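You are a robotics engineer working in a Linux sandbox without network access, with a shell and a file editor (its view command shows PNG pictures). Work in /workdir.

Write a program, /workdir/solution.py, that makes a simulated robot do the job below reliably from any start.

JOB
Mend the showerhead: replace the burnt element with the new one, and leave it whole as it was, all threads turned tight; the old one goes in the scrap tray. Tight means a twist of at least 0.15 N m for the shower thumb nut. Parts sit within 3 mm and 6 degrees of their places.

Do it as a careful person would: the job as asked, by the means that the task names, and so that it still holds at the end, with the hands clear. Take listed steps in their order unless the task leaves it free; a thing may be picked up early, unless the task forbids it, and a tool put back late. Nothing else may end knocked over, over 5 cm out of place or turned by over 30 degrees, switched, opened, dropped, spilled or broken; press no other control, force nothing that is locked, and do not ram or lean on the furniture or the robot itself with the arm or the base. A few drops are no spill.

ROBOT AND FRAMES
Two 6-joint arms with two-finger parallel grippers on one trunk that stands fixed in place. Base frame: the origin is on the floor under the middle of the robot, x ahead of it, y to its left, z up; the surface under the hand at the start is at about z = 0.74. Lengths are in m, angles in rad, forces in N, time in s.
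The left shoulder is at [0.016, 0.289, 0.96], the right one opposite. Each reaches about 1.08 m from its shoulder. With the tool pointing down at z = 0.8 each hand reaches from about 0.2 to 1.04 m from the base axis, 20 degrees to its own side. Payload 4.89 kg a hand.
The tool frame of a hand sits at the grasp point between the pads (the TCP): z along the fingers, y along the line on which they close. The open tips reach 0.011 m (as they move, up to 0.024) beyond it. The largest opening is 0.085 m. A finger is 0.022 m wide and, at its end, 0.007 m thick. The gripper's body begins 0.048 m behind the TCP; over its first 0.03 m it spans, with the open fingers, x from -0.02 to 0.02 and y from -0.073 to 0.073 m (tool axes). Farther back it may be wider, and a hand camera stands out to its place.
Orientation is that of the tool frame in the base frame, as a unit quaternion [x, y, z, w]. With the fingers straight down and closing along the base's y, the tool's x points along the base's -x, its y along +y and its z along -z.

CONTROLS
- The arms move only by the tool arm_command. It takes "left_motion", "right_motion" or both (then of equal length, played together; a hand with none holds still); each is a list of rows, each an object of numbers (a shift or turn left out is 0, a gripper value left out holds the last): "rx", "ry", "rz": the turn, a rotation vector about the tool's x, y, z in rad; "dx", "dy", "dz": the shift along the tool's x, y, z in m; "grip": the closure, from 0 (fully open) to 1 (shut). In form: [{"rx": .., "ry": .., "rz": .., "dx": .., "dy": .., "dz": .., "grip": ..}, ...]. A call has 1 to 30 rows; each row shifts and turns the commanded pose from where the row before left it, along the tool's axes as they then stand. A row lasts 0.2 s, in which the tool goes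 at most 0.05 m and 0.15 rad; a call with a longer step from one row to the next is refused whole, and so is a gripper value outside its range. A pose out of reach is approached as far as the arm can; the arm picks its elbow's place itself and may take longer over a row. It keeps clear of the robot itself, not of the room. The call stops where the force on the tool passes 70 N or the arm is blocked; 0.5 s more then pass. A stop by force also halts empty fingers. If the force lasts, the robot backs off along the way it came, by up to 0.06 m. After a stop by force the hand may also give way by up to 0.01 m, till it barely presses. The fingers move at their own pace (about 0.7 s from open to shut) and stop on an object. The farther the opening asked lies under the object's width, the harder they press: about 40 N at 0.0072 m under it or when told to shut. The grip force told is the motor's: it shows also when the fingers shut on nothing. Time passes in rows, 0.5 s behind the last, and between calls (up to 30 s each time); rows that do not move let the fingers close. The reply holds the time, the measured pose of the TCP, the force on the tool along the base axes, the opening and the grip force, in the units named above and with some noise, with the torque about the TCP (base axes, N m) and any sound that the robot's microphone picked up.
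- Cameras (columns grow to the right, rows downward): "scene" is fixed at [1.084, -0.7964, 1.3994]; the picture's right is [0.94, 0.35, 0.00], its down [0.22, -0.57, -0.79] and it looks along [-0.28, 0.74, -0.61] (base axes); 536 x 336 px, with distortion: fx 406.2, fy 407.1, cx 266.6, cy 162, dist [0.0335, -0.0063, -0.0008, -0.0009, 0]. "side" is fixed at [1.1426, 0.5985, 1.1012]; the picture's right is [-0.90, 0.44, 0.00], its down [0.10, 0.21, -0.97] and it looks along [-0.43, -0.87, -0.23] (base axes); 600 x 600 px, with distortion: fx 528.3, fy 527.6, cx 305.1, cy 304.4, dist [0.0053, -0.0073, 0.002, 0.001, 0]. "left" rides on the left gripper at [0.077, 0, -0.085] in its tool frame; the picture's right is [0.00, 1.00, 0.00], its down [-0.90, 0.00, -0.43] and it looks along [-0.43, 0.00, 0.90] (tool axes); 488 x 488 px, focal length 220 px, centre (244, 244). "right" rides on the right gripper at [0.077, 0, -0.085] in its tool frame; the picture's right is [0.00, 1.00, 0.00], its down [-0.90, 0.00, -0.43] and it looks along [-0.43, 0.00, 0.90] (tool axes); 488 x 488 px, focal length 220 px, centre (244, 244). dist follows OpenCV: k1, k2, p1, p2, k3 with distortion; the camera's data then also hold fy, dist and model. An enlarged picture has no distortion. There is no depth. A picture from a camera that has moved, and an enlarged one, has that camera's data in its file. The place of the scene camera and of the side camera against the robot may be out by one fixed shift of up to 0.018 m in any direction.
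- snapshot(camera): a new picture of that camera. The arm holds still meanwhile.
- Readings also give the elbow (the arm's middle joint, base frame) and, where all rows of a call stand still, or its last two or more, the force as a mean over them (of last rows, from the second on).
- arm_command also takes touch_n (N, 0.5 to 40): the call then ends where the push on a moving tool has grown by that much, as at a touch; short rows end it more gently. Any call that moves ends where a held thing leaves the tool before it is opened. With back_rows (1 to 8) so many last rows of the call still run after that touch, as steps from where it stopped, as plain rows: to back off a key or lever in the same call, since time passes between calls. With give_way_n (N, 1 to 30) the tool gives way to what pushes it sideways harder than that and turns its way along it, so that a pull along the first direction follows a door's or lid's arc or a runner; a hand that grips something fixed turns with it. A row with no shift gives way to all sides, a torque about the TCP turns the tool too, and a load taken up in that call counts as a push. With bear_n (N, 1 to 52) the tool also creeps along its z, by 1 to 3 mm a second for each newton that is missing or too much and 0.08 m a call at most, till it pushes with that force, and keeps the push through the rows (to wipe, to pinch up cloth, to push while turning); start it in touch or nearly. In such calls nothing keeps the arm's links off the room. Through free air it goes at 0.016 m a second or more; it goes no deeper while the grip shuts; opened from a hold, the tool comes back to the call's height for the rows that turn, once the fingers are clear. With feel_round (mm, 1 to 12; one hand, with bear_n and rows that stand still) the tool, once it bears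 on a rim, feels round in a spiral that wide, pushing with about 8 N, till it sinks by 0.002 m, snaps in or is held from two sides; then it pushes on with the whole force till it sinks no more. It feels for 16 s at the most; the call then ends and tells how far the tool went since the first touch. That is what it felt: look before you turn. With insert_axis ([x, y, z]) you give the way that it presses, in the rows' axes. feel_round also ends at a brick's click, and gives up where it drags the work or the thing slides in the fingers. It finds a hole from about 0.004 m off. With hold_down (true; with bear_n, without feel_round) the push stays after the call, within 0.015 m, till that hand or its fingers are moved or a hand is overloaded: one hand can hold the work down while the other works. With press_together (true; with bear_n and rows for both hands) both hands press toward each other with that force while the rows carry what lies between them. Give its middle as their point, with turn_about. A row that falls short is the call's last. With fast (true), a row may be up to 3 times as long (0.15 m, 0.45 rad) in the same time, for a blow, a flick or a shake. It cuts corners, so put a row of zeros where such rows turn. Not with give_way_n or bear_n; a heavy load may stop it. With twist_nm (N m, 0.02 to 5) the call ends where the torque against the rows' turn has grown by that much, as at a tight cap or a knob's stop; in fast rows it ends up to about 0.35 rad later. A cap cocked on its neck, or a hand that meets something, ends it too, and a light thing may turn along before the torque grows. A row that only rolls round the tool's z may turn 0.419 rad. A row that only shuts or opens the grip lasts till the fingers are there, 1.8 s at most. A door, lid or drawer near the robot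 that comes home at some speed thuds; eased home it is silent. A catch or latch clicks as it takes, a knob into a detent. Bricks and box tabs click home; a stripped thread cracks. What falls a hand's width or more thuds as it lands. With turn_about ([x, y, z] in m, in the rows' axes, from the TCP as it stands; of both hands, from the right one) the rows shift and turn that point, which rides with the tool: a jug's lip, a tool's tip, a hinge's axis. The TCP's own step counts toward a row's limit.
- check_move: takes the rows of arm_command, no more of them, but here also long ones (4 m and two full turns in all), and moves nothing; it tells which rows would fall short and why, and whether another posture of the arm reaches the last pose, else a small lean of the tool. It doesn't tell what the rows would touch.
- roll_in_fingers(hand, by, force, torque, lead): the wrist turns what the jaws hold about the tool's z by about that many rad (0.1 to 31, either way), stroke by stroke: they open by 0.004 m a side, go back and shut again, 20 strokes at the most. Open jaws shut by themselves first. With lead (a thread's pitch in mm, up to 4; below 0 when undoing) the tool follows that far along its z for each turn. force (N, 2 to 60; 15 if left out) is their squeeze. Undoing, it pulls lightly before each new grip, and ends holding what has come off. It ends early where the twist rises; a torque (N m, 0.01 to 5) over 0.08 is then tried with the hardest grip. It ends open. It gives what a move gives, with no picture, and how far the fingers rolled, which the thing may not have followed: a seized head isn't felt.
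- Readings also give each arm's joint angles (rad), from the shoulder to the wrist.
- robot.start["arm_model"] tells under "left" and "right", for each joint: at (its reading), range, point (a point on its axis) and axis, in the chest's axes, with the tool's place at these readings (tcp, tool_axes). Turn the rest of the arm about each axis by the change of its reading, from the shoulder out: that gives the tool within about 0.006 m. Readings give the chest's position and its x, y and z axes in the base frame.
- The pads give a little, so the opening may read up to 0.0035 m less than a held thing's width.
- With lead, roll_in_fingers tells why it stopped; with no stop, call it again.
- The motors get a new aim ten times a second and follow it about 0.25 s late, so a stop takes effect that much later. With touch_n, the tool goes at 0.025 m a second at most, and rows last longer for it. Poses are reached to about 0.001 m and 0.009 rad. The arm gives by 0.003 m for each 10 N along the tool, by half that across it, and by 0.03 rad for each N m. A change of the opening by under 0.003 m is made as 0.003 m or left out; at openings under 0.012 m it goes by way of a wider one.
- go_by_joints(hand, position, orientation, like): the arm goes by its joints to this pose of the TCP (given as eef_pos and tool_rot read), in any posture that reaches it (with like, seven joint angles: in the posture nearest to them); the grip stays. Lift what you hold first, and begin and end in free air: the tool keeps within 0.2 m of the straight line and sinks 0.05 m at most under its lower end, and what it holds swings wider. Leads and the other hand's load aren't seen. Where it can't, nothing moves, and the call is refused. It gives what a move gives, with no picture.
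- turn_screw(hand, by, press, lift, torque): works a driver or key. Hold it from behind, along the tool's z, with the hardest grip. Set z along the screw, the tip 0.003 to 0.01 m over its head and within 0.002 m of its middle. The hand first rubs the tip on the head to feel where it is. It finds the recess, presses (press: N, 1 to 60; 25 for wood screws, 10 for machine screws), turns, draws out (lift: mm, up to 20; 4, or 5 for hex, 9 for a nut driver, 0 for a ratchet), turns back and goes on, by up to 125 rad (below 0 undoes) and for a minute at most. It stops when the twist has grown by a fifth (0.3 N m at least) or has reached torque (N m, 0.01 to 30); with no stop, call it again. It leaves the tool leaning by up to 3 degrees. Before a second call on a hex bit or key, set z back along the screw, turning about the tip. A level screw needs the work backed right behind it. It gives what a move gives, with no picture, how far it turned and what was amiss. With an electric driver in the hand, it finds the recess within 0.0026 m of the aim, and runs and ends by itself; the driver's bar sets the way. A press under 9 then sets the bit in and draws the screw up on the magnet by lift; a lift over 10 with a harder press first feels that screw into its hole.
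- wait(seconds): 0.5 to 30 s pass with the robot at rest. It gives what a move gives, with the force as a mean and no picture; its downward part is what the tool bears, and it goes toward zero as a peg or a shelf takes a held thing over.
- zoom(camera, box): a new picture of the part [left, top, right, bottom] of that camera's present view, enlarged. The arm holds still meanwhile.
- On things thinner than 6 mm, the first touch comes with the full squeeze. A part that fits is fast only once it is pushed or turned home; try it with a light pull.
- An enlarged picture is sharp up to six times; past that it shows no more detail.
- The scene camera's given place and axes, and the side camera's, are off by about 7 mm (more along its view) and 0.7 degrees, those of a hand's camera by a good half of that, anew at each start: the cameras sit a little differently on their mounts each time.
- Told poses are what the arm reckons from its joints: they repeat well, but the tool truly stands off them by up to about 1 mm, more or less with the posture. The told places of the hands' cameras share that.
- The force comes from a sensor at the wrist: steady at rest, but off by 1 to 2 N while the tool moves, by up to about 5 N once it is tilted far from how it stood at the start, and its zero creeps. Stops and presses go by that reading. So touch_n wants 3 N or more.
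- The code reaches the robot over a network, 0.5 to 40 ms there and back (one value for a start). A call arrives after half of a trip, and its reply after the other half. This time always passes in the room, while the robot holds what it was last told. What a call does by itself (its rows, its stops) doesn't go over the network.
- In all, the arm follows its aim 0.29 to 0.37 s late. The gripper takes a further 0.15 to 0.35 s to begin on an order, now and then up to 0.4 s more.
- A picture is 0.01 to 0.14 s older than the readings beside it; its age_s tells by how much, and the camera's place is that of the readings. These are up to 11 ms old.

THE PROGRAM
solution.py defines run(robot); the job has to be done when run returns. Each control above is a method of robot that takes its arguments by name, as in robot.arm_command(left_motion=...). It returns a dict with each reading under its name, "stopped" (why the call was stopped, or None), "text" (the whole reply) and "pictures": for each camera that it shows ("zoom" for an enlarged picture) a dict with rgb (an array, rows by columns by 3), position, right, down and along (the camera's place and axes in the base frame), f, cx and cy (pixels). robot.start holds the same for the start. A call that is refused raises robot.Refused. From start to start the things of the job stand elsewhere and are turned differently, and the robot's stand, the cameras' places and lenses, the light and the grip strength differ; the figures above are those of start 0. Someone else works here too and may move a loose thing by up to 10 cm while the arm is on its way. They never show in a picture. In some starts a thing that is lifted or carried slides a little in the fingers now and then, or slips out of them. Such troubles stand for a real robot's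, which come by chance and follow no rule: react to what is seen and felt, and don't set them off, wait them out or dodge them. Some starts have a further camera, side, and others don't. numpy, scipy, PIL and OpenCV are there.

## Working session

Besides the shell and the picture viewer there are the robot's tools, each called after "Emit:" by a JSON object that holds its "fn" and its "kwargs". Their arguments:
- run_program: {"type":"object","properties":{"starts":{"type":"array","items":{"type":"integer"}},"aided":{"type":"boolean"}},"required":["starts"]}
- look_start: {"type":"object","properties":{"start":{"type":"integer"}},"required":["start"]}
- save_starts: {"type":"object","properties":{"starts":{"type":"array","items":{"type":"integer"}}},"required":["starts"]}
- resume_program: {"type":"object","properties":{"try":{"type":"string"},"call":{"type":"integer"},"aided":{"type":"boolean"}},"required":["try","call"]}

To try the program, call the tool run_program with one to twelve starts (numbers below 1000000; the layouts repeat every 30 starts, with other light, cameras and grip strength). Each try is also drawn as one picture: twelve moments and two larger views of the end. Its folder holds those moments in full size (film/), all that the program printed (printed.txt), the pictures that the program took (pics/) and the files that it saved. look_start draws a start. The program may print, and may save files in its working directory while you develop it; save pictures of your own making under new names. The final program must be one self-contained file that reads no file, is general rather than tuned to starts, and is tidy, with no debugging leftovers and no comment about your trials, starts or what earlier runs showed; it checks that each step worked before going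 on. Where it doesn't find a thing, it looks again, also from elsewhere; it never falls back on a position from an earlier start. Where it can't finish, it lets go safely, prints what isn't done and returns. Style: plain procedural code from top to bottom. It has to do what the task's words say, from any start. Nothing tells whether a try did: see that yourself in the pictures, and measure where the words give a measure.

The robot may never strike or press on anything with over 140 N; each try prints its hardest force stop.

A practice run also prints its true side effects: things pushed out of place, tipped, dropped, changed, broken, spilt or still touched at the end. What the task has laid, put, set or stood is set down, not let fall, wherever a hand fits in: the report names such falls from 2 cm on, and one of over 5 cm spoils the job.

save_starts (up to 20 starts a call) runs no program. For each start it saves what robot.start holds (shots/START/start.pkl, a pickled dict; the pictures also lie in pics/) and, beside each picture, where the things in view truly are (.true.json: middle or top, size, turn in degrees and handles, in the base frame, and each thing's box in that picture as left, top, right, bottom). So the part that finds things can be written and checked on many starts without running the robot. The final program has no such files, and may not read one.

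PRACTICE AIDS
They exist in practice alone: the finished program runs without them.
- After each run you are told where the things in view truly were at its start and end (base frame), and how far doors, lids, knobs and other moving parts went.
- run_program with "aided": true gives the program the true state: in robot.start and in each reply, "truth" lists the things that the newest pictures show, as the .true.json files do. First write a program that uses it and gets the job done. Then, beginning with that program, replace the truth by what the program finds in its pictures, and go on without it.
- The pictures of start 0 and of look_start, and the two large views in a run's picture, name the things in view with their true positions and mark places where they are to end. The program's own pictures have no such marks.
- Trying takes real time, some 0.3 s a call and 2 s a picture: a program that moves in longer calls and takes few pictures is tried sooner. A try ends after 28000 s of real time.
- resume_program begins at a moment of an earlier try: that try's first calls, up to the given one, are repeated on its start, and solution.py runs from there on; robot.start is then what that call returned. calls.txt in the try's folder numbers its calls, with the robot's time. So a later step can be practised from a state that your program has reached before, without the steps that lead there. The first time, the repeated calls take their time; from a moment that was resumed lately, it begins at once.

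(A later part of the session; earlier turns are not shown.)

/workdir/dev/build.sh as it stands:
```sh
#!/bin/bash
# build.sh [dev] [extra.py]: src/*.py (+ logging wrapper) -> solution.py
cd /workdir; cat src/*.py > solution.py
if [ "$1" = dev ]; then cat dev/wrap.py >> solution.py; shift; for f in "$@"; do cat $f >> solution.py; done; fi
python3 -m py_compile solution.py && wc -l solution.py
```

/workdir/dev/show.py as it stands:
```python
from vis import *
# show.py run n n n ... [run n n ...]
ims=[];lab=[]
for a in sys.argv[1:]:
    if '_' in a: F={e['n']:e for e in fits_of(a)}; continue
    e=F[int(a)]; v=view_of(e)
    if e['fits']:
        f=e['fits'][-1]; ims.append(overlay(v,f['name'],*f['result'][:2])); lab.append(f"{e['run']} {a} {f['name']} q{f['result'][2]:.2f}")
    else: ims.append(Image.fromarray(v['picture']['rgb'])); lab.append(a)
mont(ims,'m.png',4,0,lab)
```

Emit:
{"fn": "run_program", "kwargs": {"starts": [1,2,3,4,5,6,7,8,9,10,11,12], "aided": true}}

```text
start 1: the program ran to its end; ended at 604 s after 443 calls; force stops 8, the hardest at 90 N; side effects: shower rose is still touched; shower nut is still touched; picture: runs/014_start1/film.png
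truly, at the start (base frame, m): showerhead body middle [0.867, -0.155, 0.802], turned 110.0 degrees; new element middle [0.647, -0.348, 0.764], turned -20.0 degrees; spray rose middle [0.88, -0.19, 0.814], turned 110.0 degrees; red sealing washer middle [0.88, -0.19, 0.848], turned 110.0 degrees; shower thumb nut middle [0.88, -0.19, 0.859], turned 110.0 degrees; shower scrap top [0.695, 0.154, 0.752], turned 89.0 degrees; showerhead leaflet middle [0.503, -0.15, 0.873], turned 90.0 degrees; scrap tray middle [0.695, 0.154, 0.759], turned 89.0 degrees
truly, at the end (base frame, m): showerhead body middle [0.467, -0.439, 1.062], turned 163.0 degrees; new element middle [0.502, -0.449, 1.055], turned 163.0 degrees; spray rose middle [0.502, -0.45, 1.075], turned 156.0 degrees; red sealing washer middle [0.502, -0.449, 1.109], turned 156.0 degrees; shower thumb nut middle [0.501, -0.45, 1.119], turned -104.0 degrees; burnt element middle [0.698, 0.153, 0.768], turned -92.0 degrees; shower scrap top [0.697, 0.154, 0.752], turned 89.0 degrees; showerhead leaflet middle [0.492, -0.147, 0.873], turned 89.0 degrees
[492] trouble: the nut does not get tight
[496] while letting go: the right hand was stopped in row 3 (right hand): the force on the tool passed its limit at 70 N (the readings are from after the stop); the commanded pose is now the measured one
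[499] while letting go: the right hand was stopped in row 3 (right hand): the force on the tool passed its limit at 90 N (the readings are from after the stop); the commanded pose is now the measured one
[524] trouble: go_by_joints was refused: it found no way there; nothing moved
[529] while letting go: the right hand was stopped in row 3 (right hand): the force on the tool passed its limit at 70 N (the readings are from after the stop); the commanded pose is now the measured one
[532] while letting go: the right hand was stopped in row 3 (right hand): the force on the tool passed its limit at 77 N (the readings are from after the stop); the commanded pose is now the measured one
[558] trouble: go_by_joints was refused: it found no way there; nothing moved
[563] while letting go: the right hand was stopped in row 3 (right hand): the force on the tool passed its limit at 70 N (the readings are from after the stop); the commanded pose is now the measured one
[566] while letting go: the right hand was stopped in row 3 (right hand): the force on the tool passed its limit at 74 N (the readings are from after the stop); the commanded pose is now the measured one
[592] trouble: go_by_joints was refused: it found no way there; nothing moved
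[596] while letting go: the right hand was stopped in row 3 (right hand): the force on the tool passed its limit at 77 N (the readings are from after the stop); the commanded pose is now the measured one
[600] while letting go: the right hand was stopped in row 3 (right hand): the force on the tool passed its limit at 78 N (the readings are from after the stop); the commanded pose is now the measured one
[604] not done: fit the nut; check that it is whole; scrap the burnt element
end at 603.7 calls 440

start 2: the program ran to its end; ended at 544 s after 403 calls; force stops 0; side effects: none; picture: runs/014_start2/film.png
truly, at the start (base frame, m): showerhead body middle [0.769, -0.102, 0.802], turned 76.0 degrees; new element middle [0.745, -0.263, 0.764], turned 64.0 degrees; spray rose middle [0.76, -0.138, 0.814], turned 76.0 degrees; red sealing washer middle [0.76, -0.138, 0.848], turned 76.0 degrees; shower thumb nut middle [0.76, -0.138, 0.859], turned 76.0 degrees; shower scrap top [0.704, 0.242, 0.752], turned 90.0 degrees; showerhead leaflet middle [0.501, -0.075, 0.873], turned 91.0 degrees; scrap tray middle [0.704, 0.242, 0.759], turned 90.0 degrees; repair board middle [0.787, -0.049, 0.744], turned 90.0 degrees
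truly, at the end (base frame, m): showerhead body middle [0.771, -0.102, 0.802], turned 77.0 degrees; new element middle [0.763, -0.138, 0.794], turned 78.0 degrees; spray rose middle [0.763, -0.139, 0.814], turned 76.0 degrees; red sealing washer middle [0.762, -0.139, 0.848], turned 68.0 degrees; shower thumb nut middle [0.708, -0.036, 0.756], turned 161.0 degrees; burnt element middle [0.684, -0.023, 0.764], turned 88.0 degrees; shower scrap top [0.705, 0.242, 0.752], turned 90.0 degrees; showerhead leaflet middle [0.501, -0.075, 0.873], turned 91.0 degrees
[384] trouble: the washer has tilted in the fingers
[446] trouble: the nut is not between the fingers
[481] trouble: go_by_joints was refused: it found no way there; nothing moved
[510] trouble: go_by_joints was refused: it found no way there; nothing moved
[540] trouble: go_by_joints was refused: it found no way there; nothing moved
[544] not done: fit the nut; check that it is whole; scrap the burnt element
end at 544.4 calls 400

start 3: the program ran to its end; ended at 535 s after 383 calls; force stops 0; side effects: none; picture: runs/014_start3/film.png
truly, at the start (base frame, m): showerhead body middle [0.863, -0.161, 0.802], turned 95.0 degrees; new element middle [0.754, -0.134, 0.764], turned -29.0 degrees; spray rose middle [0.866, -0.197, 0.814], turned 95.0 degrees; red sealing washer middle [0.866, -0.197, 0.848], turned 95.0 degrees; shower thumb nut middle [0.866, -0.197, 0.859], turned 95.0 degrees; shower scrap top [0.693, 0.203, 0.752], turned 90.0 degrees; showerhead leaflet middle [0.501, -0.085, 0.873], turned 89.0 degrees; scrap tray middle [0.693, 0.203, 0.759], turned 90.0 degrees; repair board middle [0.776, -0.087, 0.744], turned 90.0 degrees
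truly, at the end (base frame, m): showerhead body middle [0.863, -0.162, 0.802], turned 98.0 degrees; new element middle [0.869, -0.198, 0.794], turned 98.0 degrees; spray rose middle [0.869, -0.2, 0.814], turned 97.0 degrees; red sealing washer middle [0.868, -0.2, 0.848], turned 110.0 degrees; shower thumb nut middle [0.87, -0.165, 0.846], turned 11.0 degrees; burnt element middle [0.671, -0.165, 0.764], turned 89.0 degrees; shower scrap top [0.693, 0.203, 0.752], turned 90.0 degrees; showerhead leaflet middle [0.501, -0.085, 0.873], turned 89.0 degrees
[409] trouble: the washer is not between the fingers
[428] trouble: the nut has tilted in the fingers
[466] trouble: the nut is not between the fingers
[502] trouble: go_by_joints was refused: it found no way there; nothing moved
[531] trouble: go_by_joints was refused: it found no way there; nothing moved
[535] not done: fit the nut; check that it is whole; scrap the burnt element
end at 534.9 calls 381

start 4: the program ran to its end; ended at 584 s after 416 calls; force stops 0; side effects: none; picture: runs/014_start4/film.png
truly, at the start (base frame, m): showerhead body middle [0.73, -0.12, 0.802], turned 127.0 degrees; new element middle [0.737, -0.311, 0.764], turned -59.0 degrees; spray rose middle [0.753, -0.149, 0.814], turned 127.0 degrees; red sealing washer middle [0.753, -0.149, 0.848], turned 127.0 degrees; shower thumb nut middle [0.753, -0.149, 0.859], turned 127.0 degrees; shower scrap top [0.702, 0.143, 0.752], turned 89.0 degrees; scrap tray middle [0.702, 0.143, 0.759], turned 89.0 degrees; showerhead leaflet middle [0.503, -0.15, 0.873], turned 90.0 degrees
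truly, at the end (base frame, m): showerhead body middle [0.729, -0.119, 0.802], turned 127.0 degrees; new element middle [0.751, -0.148, 0.794], turned 126.0 degrees; spray rose middle [0.751, -0.149, 0.814], turned 125.0 degrees; red sealing washer middle [0.751, -0.149, 0.848], turned 113.0 degrees; shower thumb nut middle [0.734, -0.123, 0.846], turned -140.0 degrees; burnt element middle [0.699, 0.144, 0.768], turned -101.0 degrees; shower scrap top [0.701, 0.143, 0.752], turned 89.0 degrees; showerhead leaflet middle [0.503, -0.15, 0.873], turned 90.0 degrees
[326] trouble: the chamber is not between the fingers
[497] trouble: the nut is not between the fingers
[529] trouble: go_by_joints was refused: it found no way there; nothing moved
[554] trouble: go_by_joints was refused: it found no way there; nothing moved
[580] trouble: go_by_joints was refused: it found no way there; nothing moved
[584] not done: fit the nut; check that it is whole; scrap the burnt element
end at 583.8 calls 413

start 5: the program ran to its end; ended at 605 s after 422 calls; force stops 0; side effects: none; picture: runs/014_start5/film.png
truly, at the start (base frame, m): showerhead body middle [0.768, -0.226, 0.802], turned 117.0 degrees; new element middle [0.713, -0.387, 0.764], turned -58.0 degrees; spray rose middle [0.785, -0.259, 0.814], turned 117.0 degrees; red sealing washer middle [0.785, -0.259, 0.848], turned 117.0 degrees; shower thumb nut middle [0.785, -0.259, 0.859], turned 117.0 degrees; shower scrap top [0.737, 0.055, 0.752], turned 91.0 degrees; showerhead leaflet middle [0.547, -0.217, 0.873], turned 91.0 degrees; scrap tray middle [0.737, 0.055, 0.759], turned 91.0 degrees
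truly, at the end (base frame, m): showerhead body middle [0.768, -0.226, 0.802], turned 119.0 degrees; new element middle [0.787, -0.258, 0.794], turned 119.0 degrees; spray rose middle [0.787, -0.258, 0.814], turned 113.0 degrees; red sealing washer middle [0.812, -0.232, 0.834], turned 129.0 degrees; shower thumb nut middle [0.678, -0.239, 0.762], turned 139.0 degrees; burnt element middle [0.737, 0.057, 0.768], turned -90.0 degrees; shower scrap top [0.737, 0.055, 0.752], turned 91.0 degrees; showerhead leaflet middle [0.547, -0.217, 0.873], turned 91.0 degrees
[448] trouble: the nut is not seen in the fingers as it was taken
[534] trouble: the nut is not between the fingers
[571] trouble: go_by_joints was refused: it found no way there; nothing moved
[601] trouble: go_by_joints was refused: it found no way there; nothing moved
[605] not done: fit the nut; check that it is whole; scrap the burnt element
end at 605.4 calls 420

start 6: the program ran to its end; ended at 368 s after 263 calls; force stops 0; side effects: none; picture: runs/014_start6/film.png
truly, at the start (base frame, m): showerhead body middle [0.867, -0.078, 0.802], turned 114.0 degrees; new element middle [0.747, -0.158, 0.764], turned -106.0 degrees; spray rose middle [0.882, -0.111, 0.814], turned 114.0 degrees; red sealing washer middle [0.882, -0.111, 0.848], turned 114.0 degrees; shower thumb nut middle [0.882, -0.111, 0.859], turned 114.0 degrees; shower scrap top [0.693, 0.198, 0.752], turned 91.0 degrees; showerhead leaflet middle [0.5, -0.099, 0.873], turned 90.0 degrees; scrap tray middle [0.693, 0.198, 0.759], turned 91.0 degrees
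truly, at the end (base frame, m): showerhead body middle [0.867, -0.078, 0.802], turned 114.0 degrees; new element middle [0.883, -0.111, 0.794], turned -66.0 degrees; heating chamber middle [0.882, -0.111, 0.798], turned 114.0 degrees; water spreader middle [0.851, 0.06, 0.752], turned 114.0 degrees; spray rose middle [0.826, -0.291, 0.78], turned 113.0 degrees; red sealing washer middle [0.898, -0.397, 0.75], turned 113.0 degrees; shower thumb nut middle [0.71, -0.25, 0.756], turned -22.0 degrees; burnt element middle [0.693, 0.197, 0.768], turned -91.0 degrees; shower scrap top [0.693, 0.198, 0.752], turned 91.0 degrees
[336] trouble: the spreader is not between the fingers
[354] trouble: go_by_joints was refused: it found no way there; nothing moved
[358] trouble: go_by_joints was refused: it found no way there; nothing moved
[362] trouble: go_by_joints was refused: it found no way there; nothing moved
[368] not done: fit the spreader; fit the rose; fit the washer; fit the nut; check that it is whole; scrap the burnt element
end at 368.2 calls 260

start 7: the program ran to its end; ended at 559 s after 393 calls; force stops 0; side effects: none; picture: runs/014_start7/film.png
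truly, at the start (base frame, m): showerhead body middle [0.803, -0.143, 0.802], turned 107.0 degrees; new element middle [0.864, -0.402, 0.764], turned -154.0 degrees; spray rose middle [0.814, -0.178, 0.814], turned 107.0 degrees; red sealing washer middle [0.814, -0.178, 0.848], turned 107.0 degrees; shower thumb nut middle [0.814, -0.178, 0.859], turned 107.0 degrees; shower scrap top [0.739, 0.099, 0.752], turned 91.0 degrees; showerhead leaflet middle [0.553, -0.2, 0.873], turned 90.0 degrees; repair board middle [0.828, -0.19, 0.744], turned 91.0 degrees; scrap tray middle [0.739, 0.099, 0.759], turned 91.0 degrees
truly, at the end (base frame, m): showerhead body middle [0.835, -0.209, 0.802], turned -60.0 degrees; new element middle [0.816, -0.178, 0.794], turned 119.0 degrees; spray rose middle [0.815, -0.178, 0.814], turned -57.0 degrees; red sealing washer middle [0.816, -0.178, 0.848], turned -54.0 degrees; shower thumb nut middle [0.816, -0.177, 0.859], turned -132.0 degrees; burnt element middle [0.739, 0.096, 0.768], turned -90.0 degrees; shower scrap top [0.739, 0.099, 0.752], turned 91.0 degrees; showerhead leaflet middle [0.553, -0.2, 0.873], turned 90.0 degrees
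[451] trouble: the nut has tilted in the fingers
end at 558.5 calls 393

start 8: the program ran to its end; ended at 259 s after 172 calls; force stops 0; side effects: none; picture: runs/014_start8/film.png
truly, at the start (base frame, m): showerhead body middle [0.852, -0.162, 0.802], turned 66.0 degrees; new element middle [0.719, -0.24, 0.764], turned 81.0 degrees; spray rose middle [0.837, -0.196, 0.814], turned 66.0 degrees; red sealing washer middle [0.837, -0.196, 0.848], turned 66.0 degrees; shower thumb nut middle [0.837, -0.196, 0.859], turned 66.0 degrees; shower scrap top [0.696, 0.038, 0.752], turned 90.0 degrees; showerhead leaflet middle [0.503, -0.25, 0.873], turned 90.0 degrees; scrap tray middle [0.696, 0.038, 0.759], turned 90.0 degrees; repair board middle [0.781, -0.252, 0.744], turned 90.0 degrees
truly, at the end (base frame, m): showerhead body middle [0.852, -0.163, 0.802], turned 67.0 degrees; new element middle [0.719, -0.24, 0.764], turned 81.0 degrees; heating chamber middle [0.838, -0.197, 0.798], turned 67.0 degrees; spray rose middle [0.838, -0.196, 0.842], turned 69.0 degrees; red sealing washer middle [0.666, -0.446, 0.75], turned 68.0 degrees; shower thumb nut middle [0.75, -0.462, 0.756], turned -66.0 degrees; shower scrap top [0.696, 0.038, 0.752], turned 90.0 degrees; showerhead leaflet middle [0.503, -0.25, 0.873], turned 90.0 degrees
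[165] trouble: the rose is not between the fingers
[197] trouble: go_by_joints was refused: it found no way there; nothing moved
[226] trouble: go_by_joints was refused: it found no way there; nothing moved
[255] trouble: go_by_joints was refused: it found no way there; nothing moved
[259] not done: take off the rose; take off the spreader; take off the chamber; take off the burnt element; fit the new element; fit the chamber; fit the spreader; fit the rose; fit the washer; fit the nut; check that it is whole; scrap the burnt element
end at 259.2 calls 169

start 9: the program ran to its end; ended at 519 s after 380 calls; force stops 0; side effects: none; picture: runs/014_start9/film.png
truly, at the start (base frame, m): showerhead body middle [0.746, -0.085, 0.802], turned 121.0 degrees; new element middle [0.705, -0.31, 0.764], turned -128.0 degrees; spray rose middle [0.765, -0.116, 0.814], turned 121.0 degrees; red sealing washer middle [0.765, -0.116, 0.848], turned 121.0 degrees; shower thumb nut middle [0.765, -0.116, 0.859], turned 121.0 degrees; shower scrap top [0.694, 0.157, 0.752], turned 91.0 degrees; showerhead leaflet middle [0.5, -0.175, 0.873], turned 89.0 degrees; repair board middle [0.786, -0.131, 0.744], turned 91.0 degrees; scrap tray middle [0.694, 0.157, 0.759], turned 91.0 degrees
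truly, at the end (base frame, m): showerhead body middle [0.746, -0.084, 0.802], turned 122.0 degrees; new element middle [0.767, -0.116, 0.794], turned -58.0 degrees; spray rose middle [0.765, -0.115, 0.814], turned 121.0 degrees; red sealing washer middle [0.766, -0.116, 0.848], turned 113.0 degrees; shower thumb nut middle [0.741, -0.112, 0.846], turned -86.0 degrees; burnt element middle [0.694, 0.159, 0.768], turned -91.0 degrees; shower scrap top [0.694, 0.157, 0.752], turned 91.0 degrees; showerhead leaflet middle [0.5, -0.175, 0.873], turned 89.0 degrees
[433] trouble: the nut is not between the fingers
[465] trouble: go_by_joints was refused: it found no way there; nothing moved
[489] trouble: go_by_joints was refused: it found no way there; nothing moved
[515] trouble: go_by_joints was refused: it found no way there; nothing moved
[519] not done: fit the nut; check that it is whole; scrap the burnt element
end at 518.9 calls 377

start 10: the program ran to its end; ended at 264 s after 171 calls; force stops 0; side effects: none; picture: runs/014_start10/film.png
truly, at the start (base frame, m): showerhead body middle [0.855, -0.443, 0.802], turned 84.0 degrees; new element middle [0.73, -0.453, 0.764], turned 116.0 degrees; spray rose middle [0.851, -0.48, 0.814], turned 84.0 degrees; red sealing washer middle [0.851, -0.48, 0.848], turned 84.0 degrees; shower thumb nut middle [0.851, -0.48, 0.859], turned 84.0 degrees; shower scrap top [0.735, 0.04, 0.752], turned 90.0 degrees; showerhead leaflet middle [0.553, -0.25, 0.873], turned 90.0 degrees; scrap tray middle [0.735, 0.04, 0.759], turned 90.0 degrees; repair board middle [0.82, -0.25, 0.744], turned 90.0 degrees
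truly, at the end (base frame, m): showerhead body middle [0.855, -0.443, 0.802], turned 84.0 degrees; new element middle [0.73, -0.453, 0.764], turned 116.0 degrees; spray rose middle [0.849, -0.479, 0.817], turned 81.0 degrees; red sealing washer middle [0.864, -0.115, 0.75], turned 83.0 degrees; shower thumb nut middle [0.715, -0.557, 0.756], turned -29.0 degrees; shower scrap top [0.735, 0.04, 0.752], turned 90.0 degrees; showerhead leaflet middle [0.553, -0.25, 0.873], turned 90.0 degrees
[167] trouble: the rose is not between the fingers
[200] trouble: go_by_joints was refused: it found no way there; nothing moved
[231] trouble: go_by_joints was refused: it found no way there; nothing moved
[260] trouble: go_by_joints was refused: it found no way there; nothing moved
[264] not done: take off the rose; take off the spreader; take off the chamber; take off the burnt element; fit the new element; fit the chamber; fit the spreader; fit the rose; fit the washer; fit the nut; check that it is whole; scrap the burnt element
end at 264.1 calls 168

start 11: the program ran to its end; ended at 566 s after 413 calls; force stops 0; side effects: none; picture: runs/014_start11/film.png
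truly, at the start (base frame, m): showerhead body middle [0.832, -0.112, 0.802], turned 95.0 degrees; new element middle [0.786, -0.303, 0.764], turned -17.0 degrees; spray rose middle [0.835, -0.149, 0.814], turned 95.0 degrees; red sealing washer middle [0.835, -0.149, 0.848], turned 95.0 degrees; shower thumb nut middle [0.835, -0.149, 0.859], turned 95.0 degrees; shower scrap top [0.688, 0.125, 0.752], turned 91.0 degrees; showerhead leaflet middle [0.503, -0.15, 0.873], turned 90.0 degrees; scrap tray middle [0.688, 0.125, 0.759], turned 91.0 degrees; repair board middle [0.78, -0.163, 0.744], turned 91.0 degrees
truly, at the end (base frame, m): showerhead body middle [0.832, -0.112, 0.802], turned 95.0 degrees; new element middle [0.836, -0.149, 0.794], turned 95.0 degrees; spray rose middle [0.836, -0.149, 0.814], turned 99.0 degrees; red sealing washer middle [0.836, -0.149, 0.848], turned 113.0 degrees; shower thumb nut middle [0.748, -0.061, 0.756], turned 127.0 degrees; burnt element middle [0.687, 0.125, 0.768], turned 90.0 degrees; shower scrap top [0.688, 0.125, 0.752], turned 91.0 degrees; showerhead leaflet middle [0.503, -0.15, 0.873], turned 90.0 degrees
[138] trouble: the right hand was stopped in row 4 (right hand): the held thing left the tool; the commanded pose is now the measured one
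[287] trouble: the new element is not between the fingers
[457] trouble: the nut has tilted in the fingers
[495] trouble: the nut is not between the fingers
[529] trouble: the nut has tilted in the fingers
[552] trouble: the nut has tilted in the fingers
[566] not done: fit the nut; check that it is whole; scrap the burnt element
end at 565.7 calls 413

start 12: the program ran to its end; ended at 562 s after 402 calls; force stops 0; side effects: none; picture: runs/014_start12/film.png
truly, at the start (base frame, m): showerhead body middle [0.884, -0.11, 0.802], turned 125.0 degrees; new element middle [0.83, -0.35, 0.764], turned -57.0 degrees; spray rose middle [0.906, -0.141, 0.814], turned 125.0 degrees; red sealing washer middle [0.906, -0.141, 0.848], turned 125.0 degrees; shower thumb nut middle [0.906, -0.141, 0.859], turned 125.0 degrees; shower scrap top [0.74, 0.11, 0.752], turned 90.0 degrees; showerhead leaflet middle [0.55, -0.219, 0.873], turned 91.0 degrees; scrap tray middle [0.74, 0.11, 0.759], turned 90.0 degrees
truly, at the end (base frame, m): showerhead body middle [0.863, -0.122, 0.802], turned 127.0 degrees; new element middle [0.885, -0.151, 0.794], turned 126.0 degrees; spray rose middle [0.886, -0.152, 0.814], turned 125.0 degrees; red sealing washer middle [0.885, -0.152, 0.848], turned 108.0 degrees; shower thumb nut middle [0.87, -0.029, 0.763], turned -53.0 degrees; burnt element middle [0.741, 0.11, 0.768], turned -90.0 degrees; shower scrap top [0.74, 0.11, 0.752], turned 90.0 degrees; showerhead leaflet middle [0.55, -0.219, 0.873], turned 91.0 degrees
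[465] trouble: the nut is not between the fingers
[499] trouble: go_by_joints was refused: it found no way there; nothing moved
[528] trouble: go_by_joints was refused: it found no way there; nothing moved
[558] trouble: go_by_joints was refused: it found no way there; nothing moved
[562] not done: fit the nut; check that it is whole; scrap the burnt element
end at 561.5 calls 399
```

```bash
cd /workdir
for s in 9 12 1; do echo "== $s"; awk '/done: fit the washer/{f=1} f' runs/014_start$s/log.txt | cut -c1-175 | sed -n '9,30p'; done
```

```text
== 9
 408.5 c305 arm 1 r [ 684.8 -233.1  773.5] [-89.8   0. ] F [ 0.4 -0.3  0.5] Mz 0.02 gap 0.0292
 410.0 c306 arm 4 r [ 684.4 -233.2  902.8] [-90.   0.] F [ 0.  -0.2 -0.8] Mz -0.01 gap 0.0292
 411.2 c307 arm 3 r [ 765.5 -181.3  902.8] [-89.8   0. ] F [-0.3 -0.1  0. ] Mz -0.01 gap 0.0292
 412.0 c308 go_ 0 r [ 765.3 -181.7  902.9] [-89.8   0. ] F [-0.1 -0.4 -0.2] Mz -0.01 gap 0.0292
 412.0 c309   fit nut q 0.55 [ 765.2 -184.4  873.6] moved [-0.1 -2.9 -4. ] yaw -3.1 tilt 1.9 err [ 0.2 -2.4 -3.4] yaw -17 tilt 0 t 0.2
 412.0 c310   fit rose q 1.00 [ 765.7 -114.5  782.2] moved [-0.1  0.2  0. ] yaw -13.9 tilt 0.0 err [0.7 0.5 0.2] yaw 121 tilt 0 t 0.1
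 414.3 c311 arm 2 r [ 765.5 -112.8  903.5] [-90.   0.] F [ 0.2 -0.5 -0.6] Mz 0.01 gap 0.0292
 416.0 c312 go_ 0 r [ 765.8 -111.5  903.3] [-89.8   0. ] F [ 0.3 -0.6 -0.3] Mz -0.01 gap 0.0292
 416.0 c313   fit nut q 0.56 [ 765.1 -115.   873.2] moved [-0.5 -0.8 -0.8] yaw -1.4 tilt 1.8 err [ 0.1 -3.  -4.8] yaw -17 tilt 0 t 0.2
 417.1 c314 go_ 0 r [ 766.4 -111.1  903.1] [-89.8   0. ] F [ 0.  -0.4 -0.1] Mz 0.0 gap 0.0292
 417.1 c315   fit nut q 0.54 [ 766.8 -114.4  873.4] moved [1.  0.2 0.4] yaw -1.3 tilt 1.3 err [ 0.8 -2.4 -3.6] yaw -17 tilt 0 t 0.2
 418.1 c316 go_ 0 r [ 765.3 -110.9  903.1] [-89.8   0. ] F [ 0.  -0.3 -0.1] Mz 0.0 gap 0.0292
 418.1 c317   fit nut q 0.59 [ 765.3 -113.8  873.9] moved [-0.4  0.4  0.5] yaw -1.4 tilt 0.9 err [ 0.3 -1.8 -4.1] yaw -17 tilt 0 t 0.2
 420.6 c318 arm 8 touch_n r [ 765.3 -110.9  882.1] [-89.8   0. ] F [0.3 0.  0.1] Mz 0.0 gap 0.0292
 423.6 c319 arm 12 r [ 765.1 -111.   882. ] [174.4   0.2] F [-0.7 -0.2  5.3] Mz -0.03 gap 0.0292
 424.5 c320 arm 1 r [ 765.1 -111.   882.1] [174.4   0.2] F [ 0.2 -0.4  3.3] Mz -0.01 gap 0.0292
 427.9 c321 arm 14 twist_nm r [ 765.9 -111.2  881.8] [-147.2    0. ] F [ 0.2 -0.3  5. ] Mz 0.02 gap 0.0292
 433.4 c322 arm 17 r [ 765.4 -111.6  884.1] [174.3   0. ] F [ 0.2 -0.2  0. ] Mz -0.01 gap 0.0
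 433.4 ## trouble: the nut is not between the fingers
 434.8 c323 arm 1 r [ 765.4 -111.6  884.1] [174.3   0. ] F [0.1 0.  0. ] Mz 0.0 gap 0.0444
 435.6 c324 arm 1 r [ 765.4 -111.7  902.5] [174.3   0. ] F [-0.2  0.1 -0.9] Mz 0.0 gap 0.0444
 442.3 c325 arm 30 r [ 765.7 -113.9  902.8] [-66.    0.2] F [-0.1  0.2 -0.1] Mz 0.0 gap 0.0444
== 12
 442.5 c314 arm 1 r [ 908.2 -307.6  773.7] [-90.   -0.1] F [ 0.4 -0.9  0.5] Mz 0.01 gap 0.0296
 443.9 c315 arm 4 r [ 908.4 -307.6  903.3] [-90.   -0.1] F [ 0.7 -0.4  0. ] Mz -0.04 gap 0.0296
 445.2 c316 arm 3 r [ 886.7 -219.5  902.7] [-90.   -0.2] F [ 0.9 -0.4  0.3] Mz -0.02 gap 0.0296
 446.1 c317 go_ 0 r [ 886.6 -219.3  902.7] [-90.   -0.1] F [ 0.6 -0.3  0.3] Mz -0.02 gap 0.0296
 446.1 c318   fit nut q 0.55 [ 887.5 -222.6  873.4] moved [ 1.  -3.3 -3.5] yaw 3.1 tilt 1.9 err [ 0.5 -3.6 -3.6] yaw -10 tilt 0 t 0.2
 446.1 c319   fit rose q 1.00 [ 887.1 -152.3  781.9] moved [ 0.3 -0.  -0. ] yaw -9.9 tilt 0.0 err [ 1.1 -0.3 -0.1] yaw 125 tilt 0 t 0.1
 447.6 c320 arm 2 r [ 886.2 -148.8  903.2] [-90.   -0.2] F [ 0.8 -0.5  0.1] Mz -0.03 gap 0.0296
 448.4 c321 go_ 0 r [ 886.2 -148.7  903. ] [-90.   -0.1] F [ 0.3 -1.   0.3] Mz -0.04 gap 0.0296
 448.4 c322   fit nut q 0.63 [ 886.7 -152.7  872.3] moved [-0.4 -0.7 -1.5] yaw 6.1 tilt 1.5 err [ 0.7 -3.7 -4.7] yaw -10 tilt 0 t 0.2
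 449.6 c323 go_ 0 r [ 886.8 -148.1  903. ] [-90.   -0.1] F [ 0.8 -0.4  0.3] Mz -0.04 gap 0.0296
 449.6 c324   fit nut q 0.61 [ 887.7 -151.8  872.7] moved [0.4 0.3 0.5] yaw 5.0 tilt 0.6 err [ 0.7 -3.8 -4.3] yaw -10 tilt 0 t 0.2
 451.9 c325 arm 7 touch_n r [ 886.7 -148.   882.2] [-90.   -0.1] F [ 0.2 -0.3  1.7] Mz -0.01 gap 0.0296
 455.0 c326 arm 12 r [ 886.5 -148.   882.1] [169.9  -0.1] F [0.4 0.1 3.7] Mz -0.02 gap 0.0296
 455.9 c327 arm 1 r [ 886.5 -147.9  882.1] [170.1  -0.2] F [0.  0.2 3.3] Mz -0.01 gap 0.0296
 459.3 c328 arm 14 twist_nm r [ 887.1 -148.2  882.1] [-151.3   -0. ] F [ 1.1 -0.6  5.6] Mz 0.04 gap 0.0296
 464.8 c329 arm 17 r [ 886.5 -148.4  884.3] [169.8   0. ] F [ 0.3 -0.8  0. ] Mz -0.01 gap 0.0
 464.8 ## trouble: the nut is not between the fingers
 466.3 c330 arm 1 r [ 886.5 -148.3  884.3] [169.8   0. ] F [ 0.4 -1.   0.1] Mz -0.01 gap 0.0448
 467.2 c331 arm 1 r [ 886.3 -148.5  901.4] [169.8   0. ] F [ 0.2 -0.8 -0.1] Mz -0.03 gap 0.0448
 473.9 c332 arm 30 r [ 887.2 -151.7  901.7] [-66.5  -0.1] F [ 0.  -0.8  0.7] Mz 0.01 gap 0.0448
 475.2 c333 arm 3 r [ 887.1 -151.7  901.7] [-89.8  -0.1] F [ 0.2 -0.7  0.9] Mz -0.02 gap 0.0448
 476.1 c334 go_ 0 r [ 887.  -151.6  902.7] [-89.8  -0.1] F [ 0.1 -0.5  0.5] Mz -0.01 gap 0.0448
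== 1
 406.1 c300 arm 1 r [ 709.4 -241.9  774.2] [-89.8  -0.1] F [-0.5 -0.4  1.1] Mz 0.0 gap 0.0296
 407.5 c301 arm 4 r [ 709.1 -242.2  902.8] [-89.8  -0.1] F [ 0.3 -0.1 -0.4] Mz -0.03 gap 0.0296
 409.1 c302 arm 5 r [ 885.5 -260.1  902.7] [-89.8  -0.1] F [ 0.   0.4 -0.1] Mz -0.02 gap 0.0296
 410.0 c303 go_ 0 r [ 885.2 -260.2  902.4] [-89.8  -0.1] F [-0.3 -0.2 -0.4] Mz -0.01 gap 0.0296
 410.0 c304   fit nut q 0.65 [ 886.4 -264.1  872.1] moved [ 1.2 -3.7 -3.9] yaw -5.2 tilt 3.6 err [ 1.4 -4.1 -3.9] yaw -21 tilt 0 t 0.2
 410.0 c305   fit rose q 1.00 [ 885.5 -193.6  781.8] moved [-0.   0.1  0. ] yaw -22.4 tilt 0.0 err [ 1.5 -0.6 -0.2] yaw 113 tilt 0 t 0.1
 411.3 c306 arm 2 r [ 884.2 -189.6  903.1] [-89.8  -0.1] F [-0.6 -0.6 -0.4] Mz -0.03 gap 0.0296
 412.1 c307 go_ 0 r [ 884.  -189.9  903.1] [-89.8  -0.1] F [-0.7 -0.1  0.1] Mz -0.02 gap 0.0296
 412.1 c308   fit nut q 0.60 [ 885.4 -193.4  872.3] moved [ 0.2  0.4 -0.5] yaw -4.5 tilt 1.9 err [ 1.4 -3.4 -4.7] yaw -21 tilt 0 t 0.2
 414.4 c309 arm 7 touch_n r [ 883.8 -189.9  882.5] [-89.8  -0.1] F [-0.4 -0.1  1.1] Mz 0.01 gap 0.0296
 417.4 c310 arm 12 r [ 884.3 -189.9  881.9] [166.6  -0.2] F [-0.2 -0.4  0.9] Mz -0.12 gap 0.0296
 418.2 c311 arm 1 r [ 884.3 -189.6  881.9] [166.9   0.1] F [ 0.3  0.5 -1.2] Mz -0.12 gap 0.0296
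 421.6 c312 arm 14 twist_nm r [ 884.1 -190.1  881. ] [-153.5   -0.1] F [-1.3 -0.8  0.4] Mz 0.02 gap 0.0296
 426.9 c313 arm 17 r [ 884.4 -189.8  885.4] [167.1  -0. ] F [-0.5  0.   1.6] Mz -0.01 gap 0.0293
 427.7 c314 arm 1 r [ 884.4 -189.8  885.4] [167.1  -0. ] F [-1.8 -0.2  8. ] Mz -0.02 gap 0.0293
 431.5 c315 arm 14 twist_nm r [ 884.2 -190.1  884.1] [-153.5    0.1] F [-1.9  0.1  9.7] Mz 0.03 gap 0.0293
 436.9 c316 arm 17 r [ 884.3 -189.9  883.4] [166.9   0. ] F [-0.4  0.   1.1] Mz 0.03 gap 0.03
 437.7 c317 arm 1 r [ 884.3 -189.9  883.4] [166.9   0. ] F [-1.2 -0.1  7.4] Mz 0.01 gap 0.03
 441.2 c318 arm 14 twist_nm r [ 884.3 -190.2  882.3] [-153.8   -0. ] F [-0.1 -1.1  7.4] Mz 0.02 gap 0.03
 446.8 c319 arm 17 r [ 884.3 -189.8  882.2] [166.8  -0.2] F [ 0.  -0.1  0.6] Mz -0.01 gap 0.0296
 447.6 c320 arm 1 r [ 884.3 -189.8  882.2] [166.8  -0.1] F [-1.5 -0.7  7.7] Mz -0.01 gap 0.0296
 451.0 c321 arm 14 twist_nm r [ 884.2 -190.3  881.2] [-153.8   -0. ] F [-1.4  0.   7.3] Mz 0.01 gap 0.0296
```

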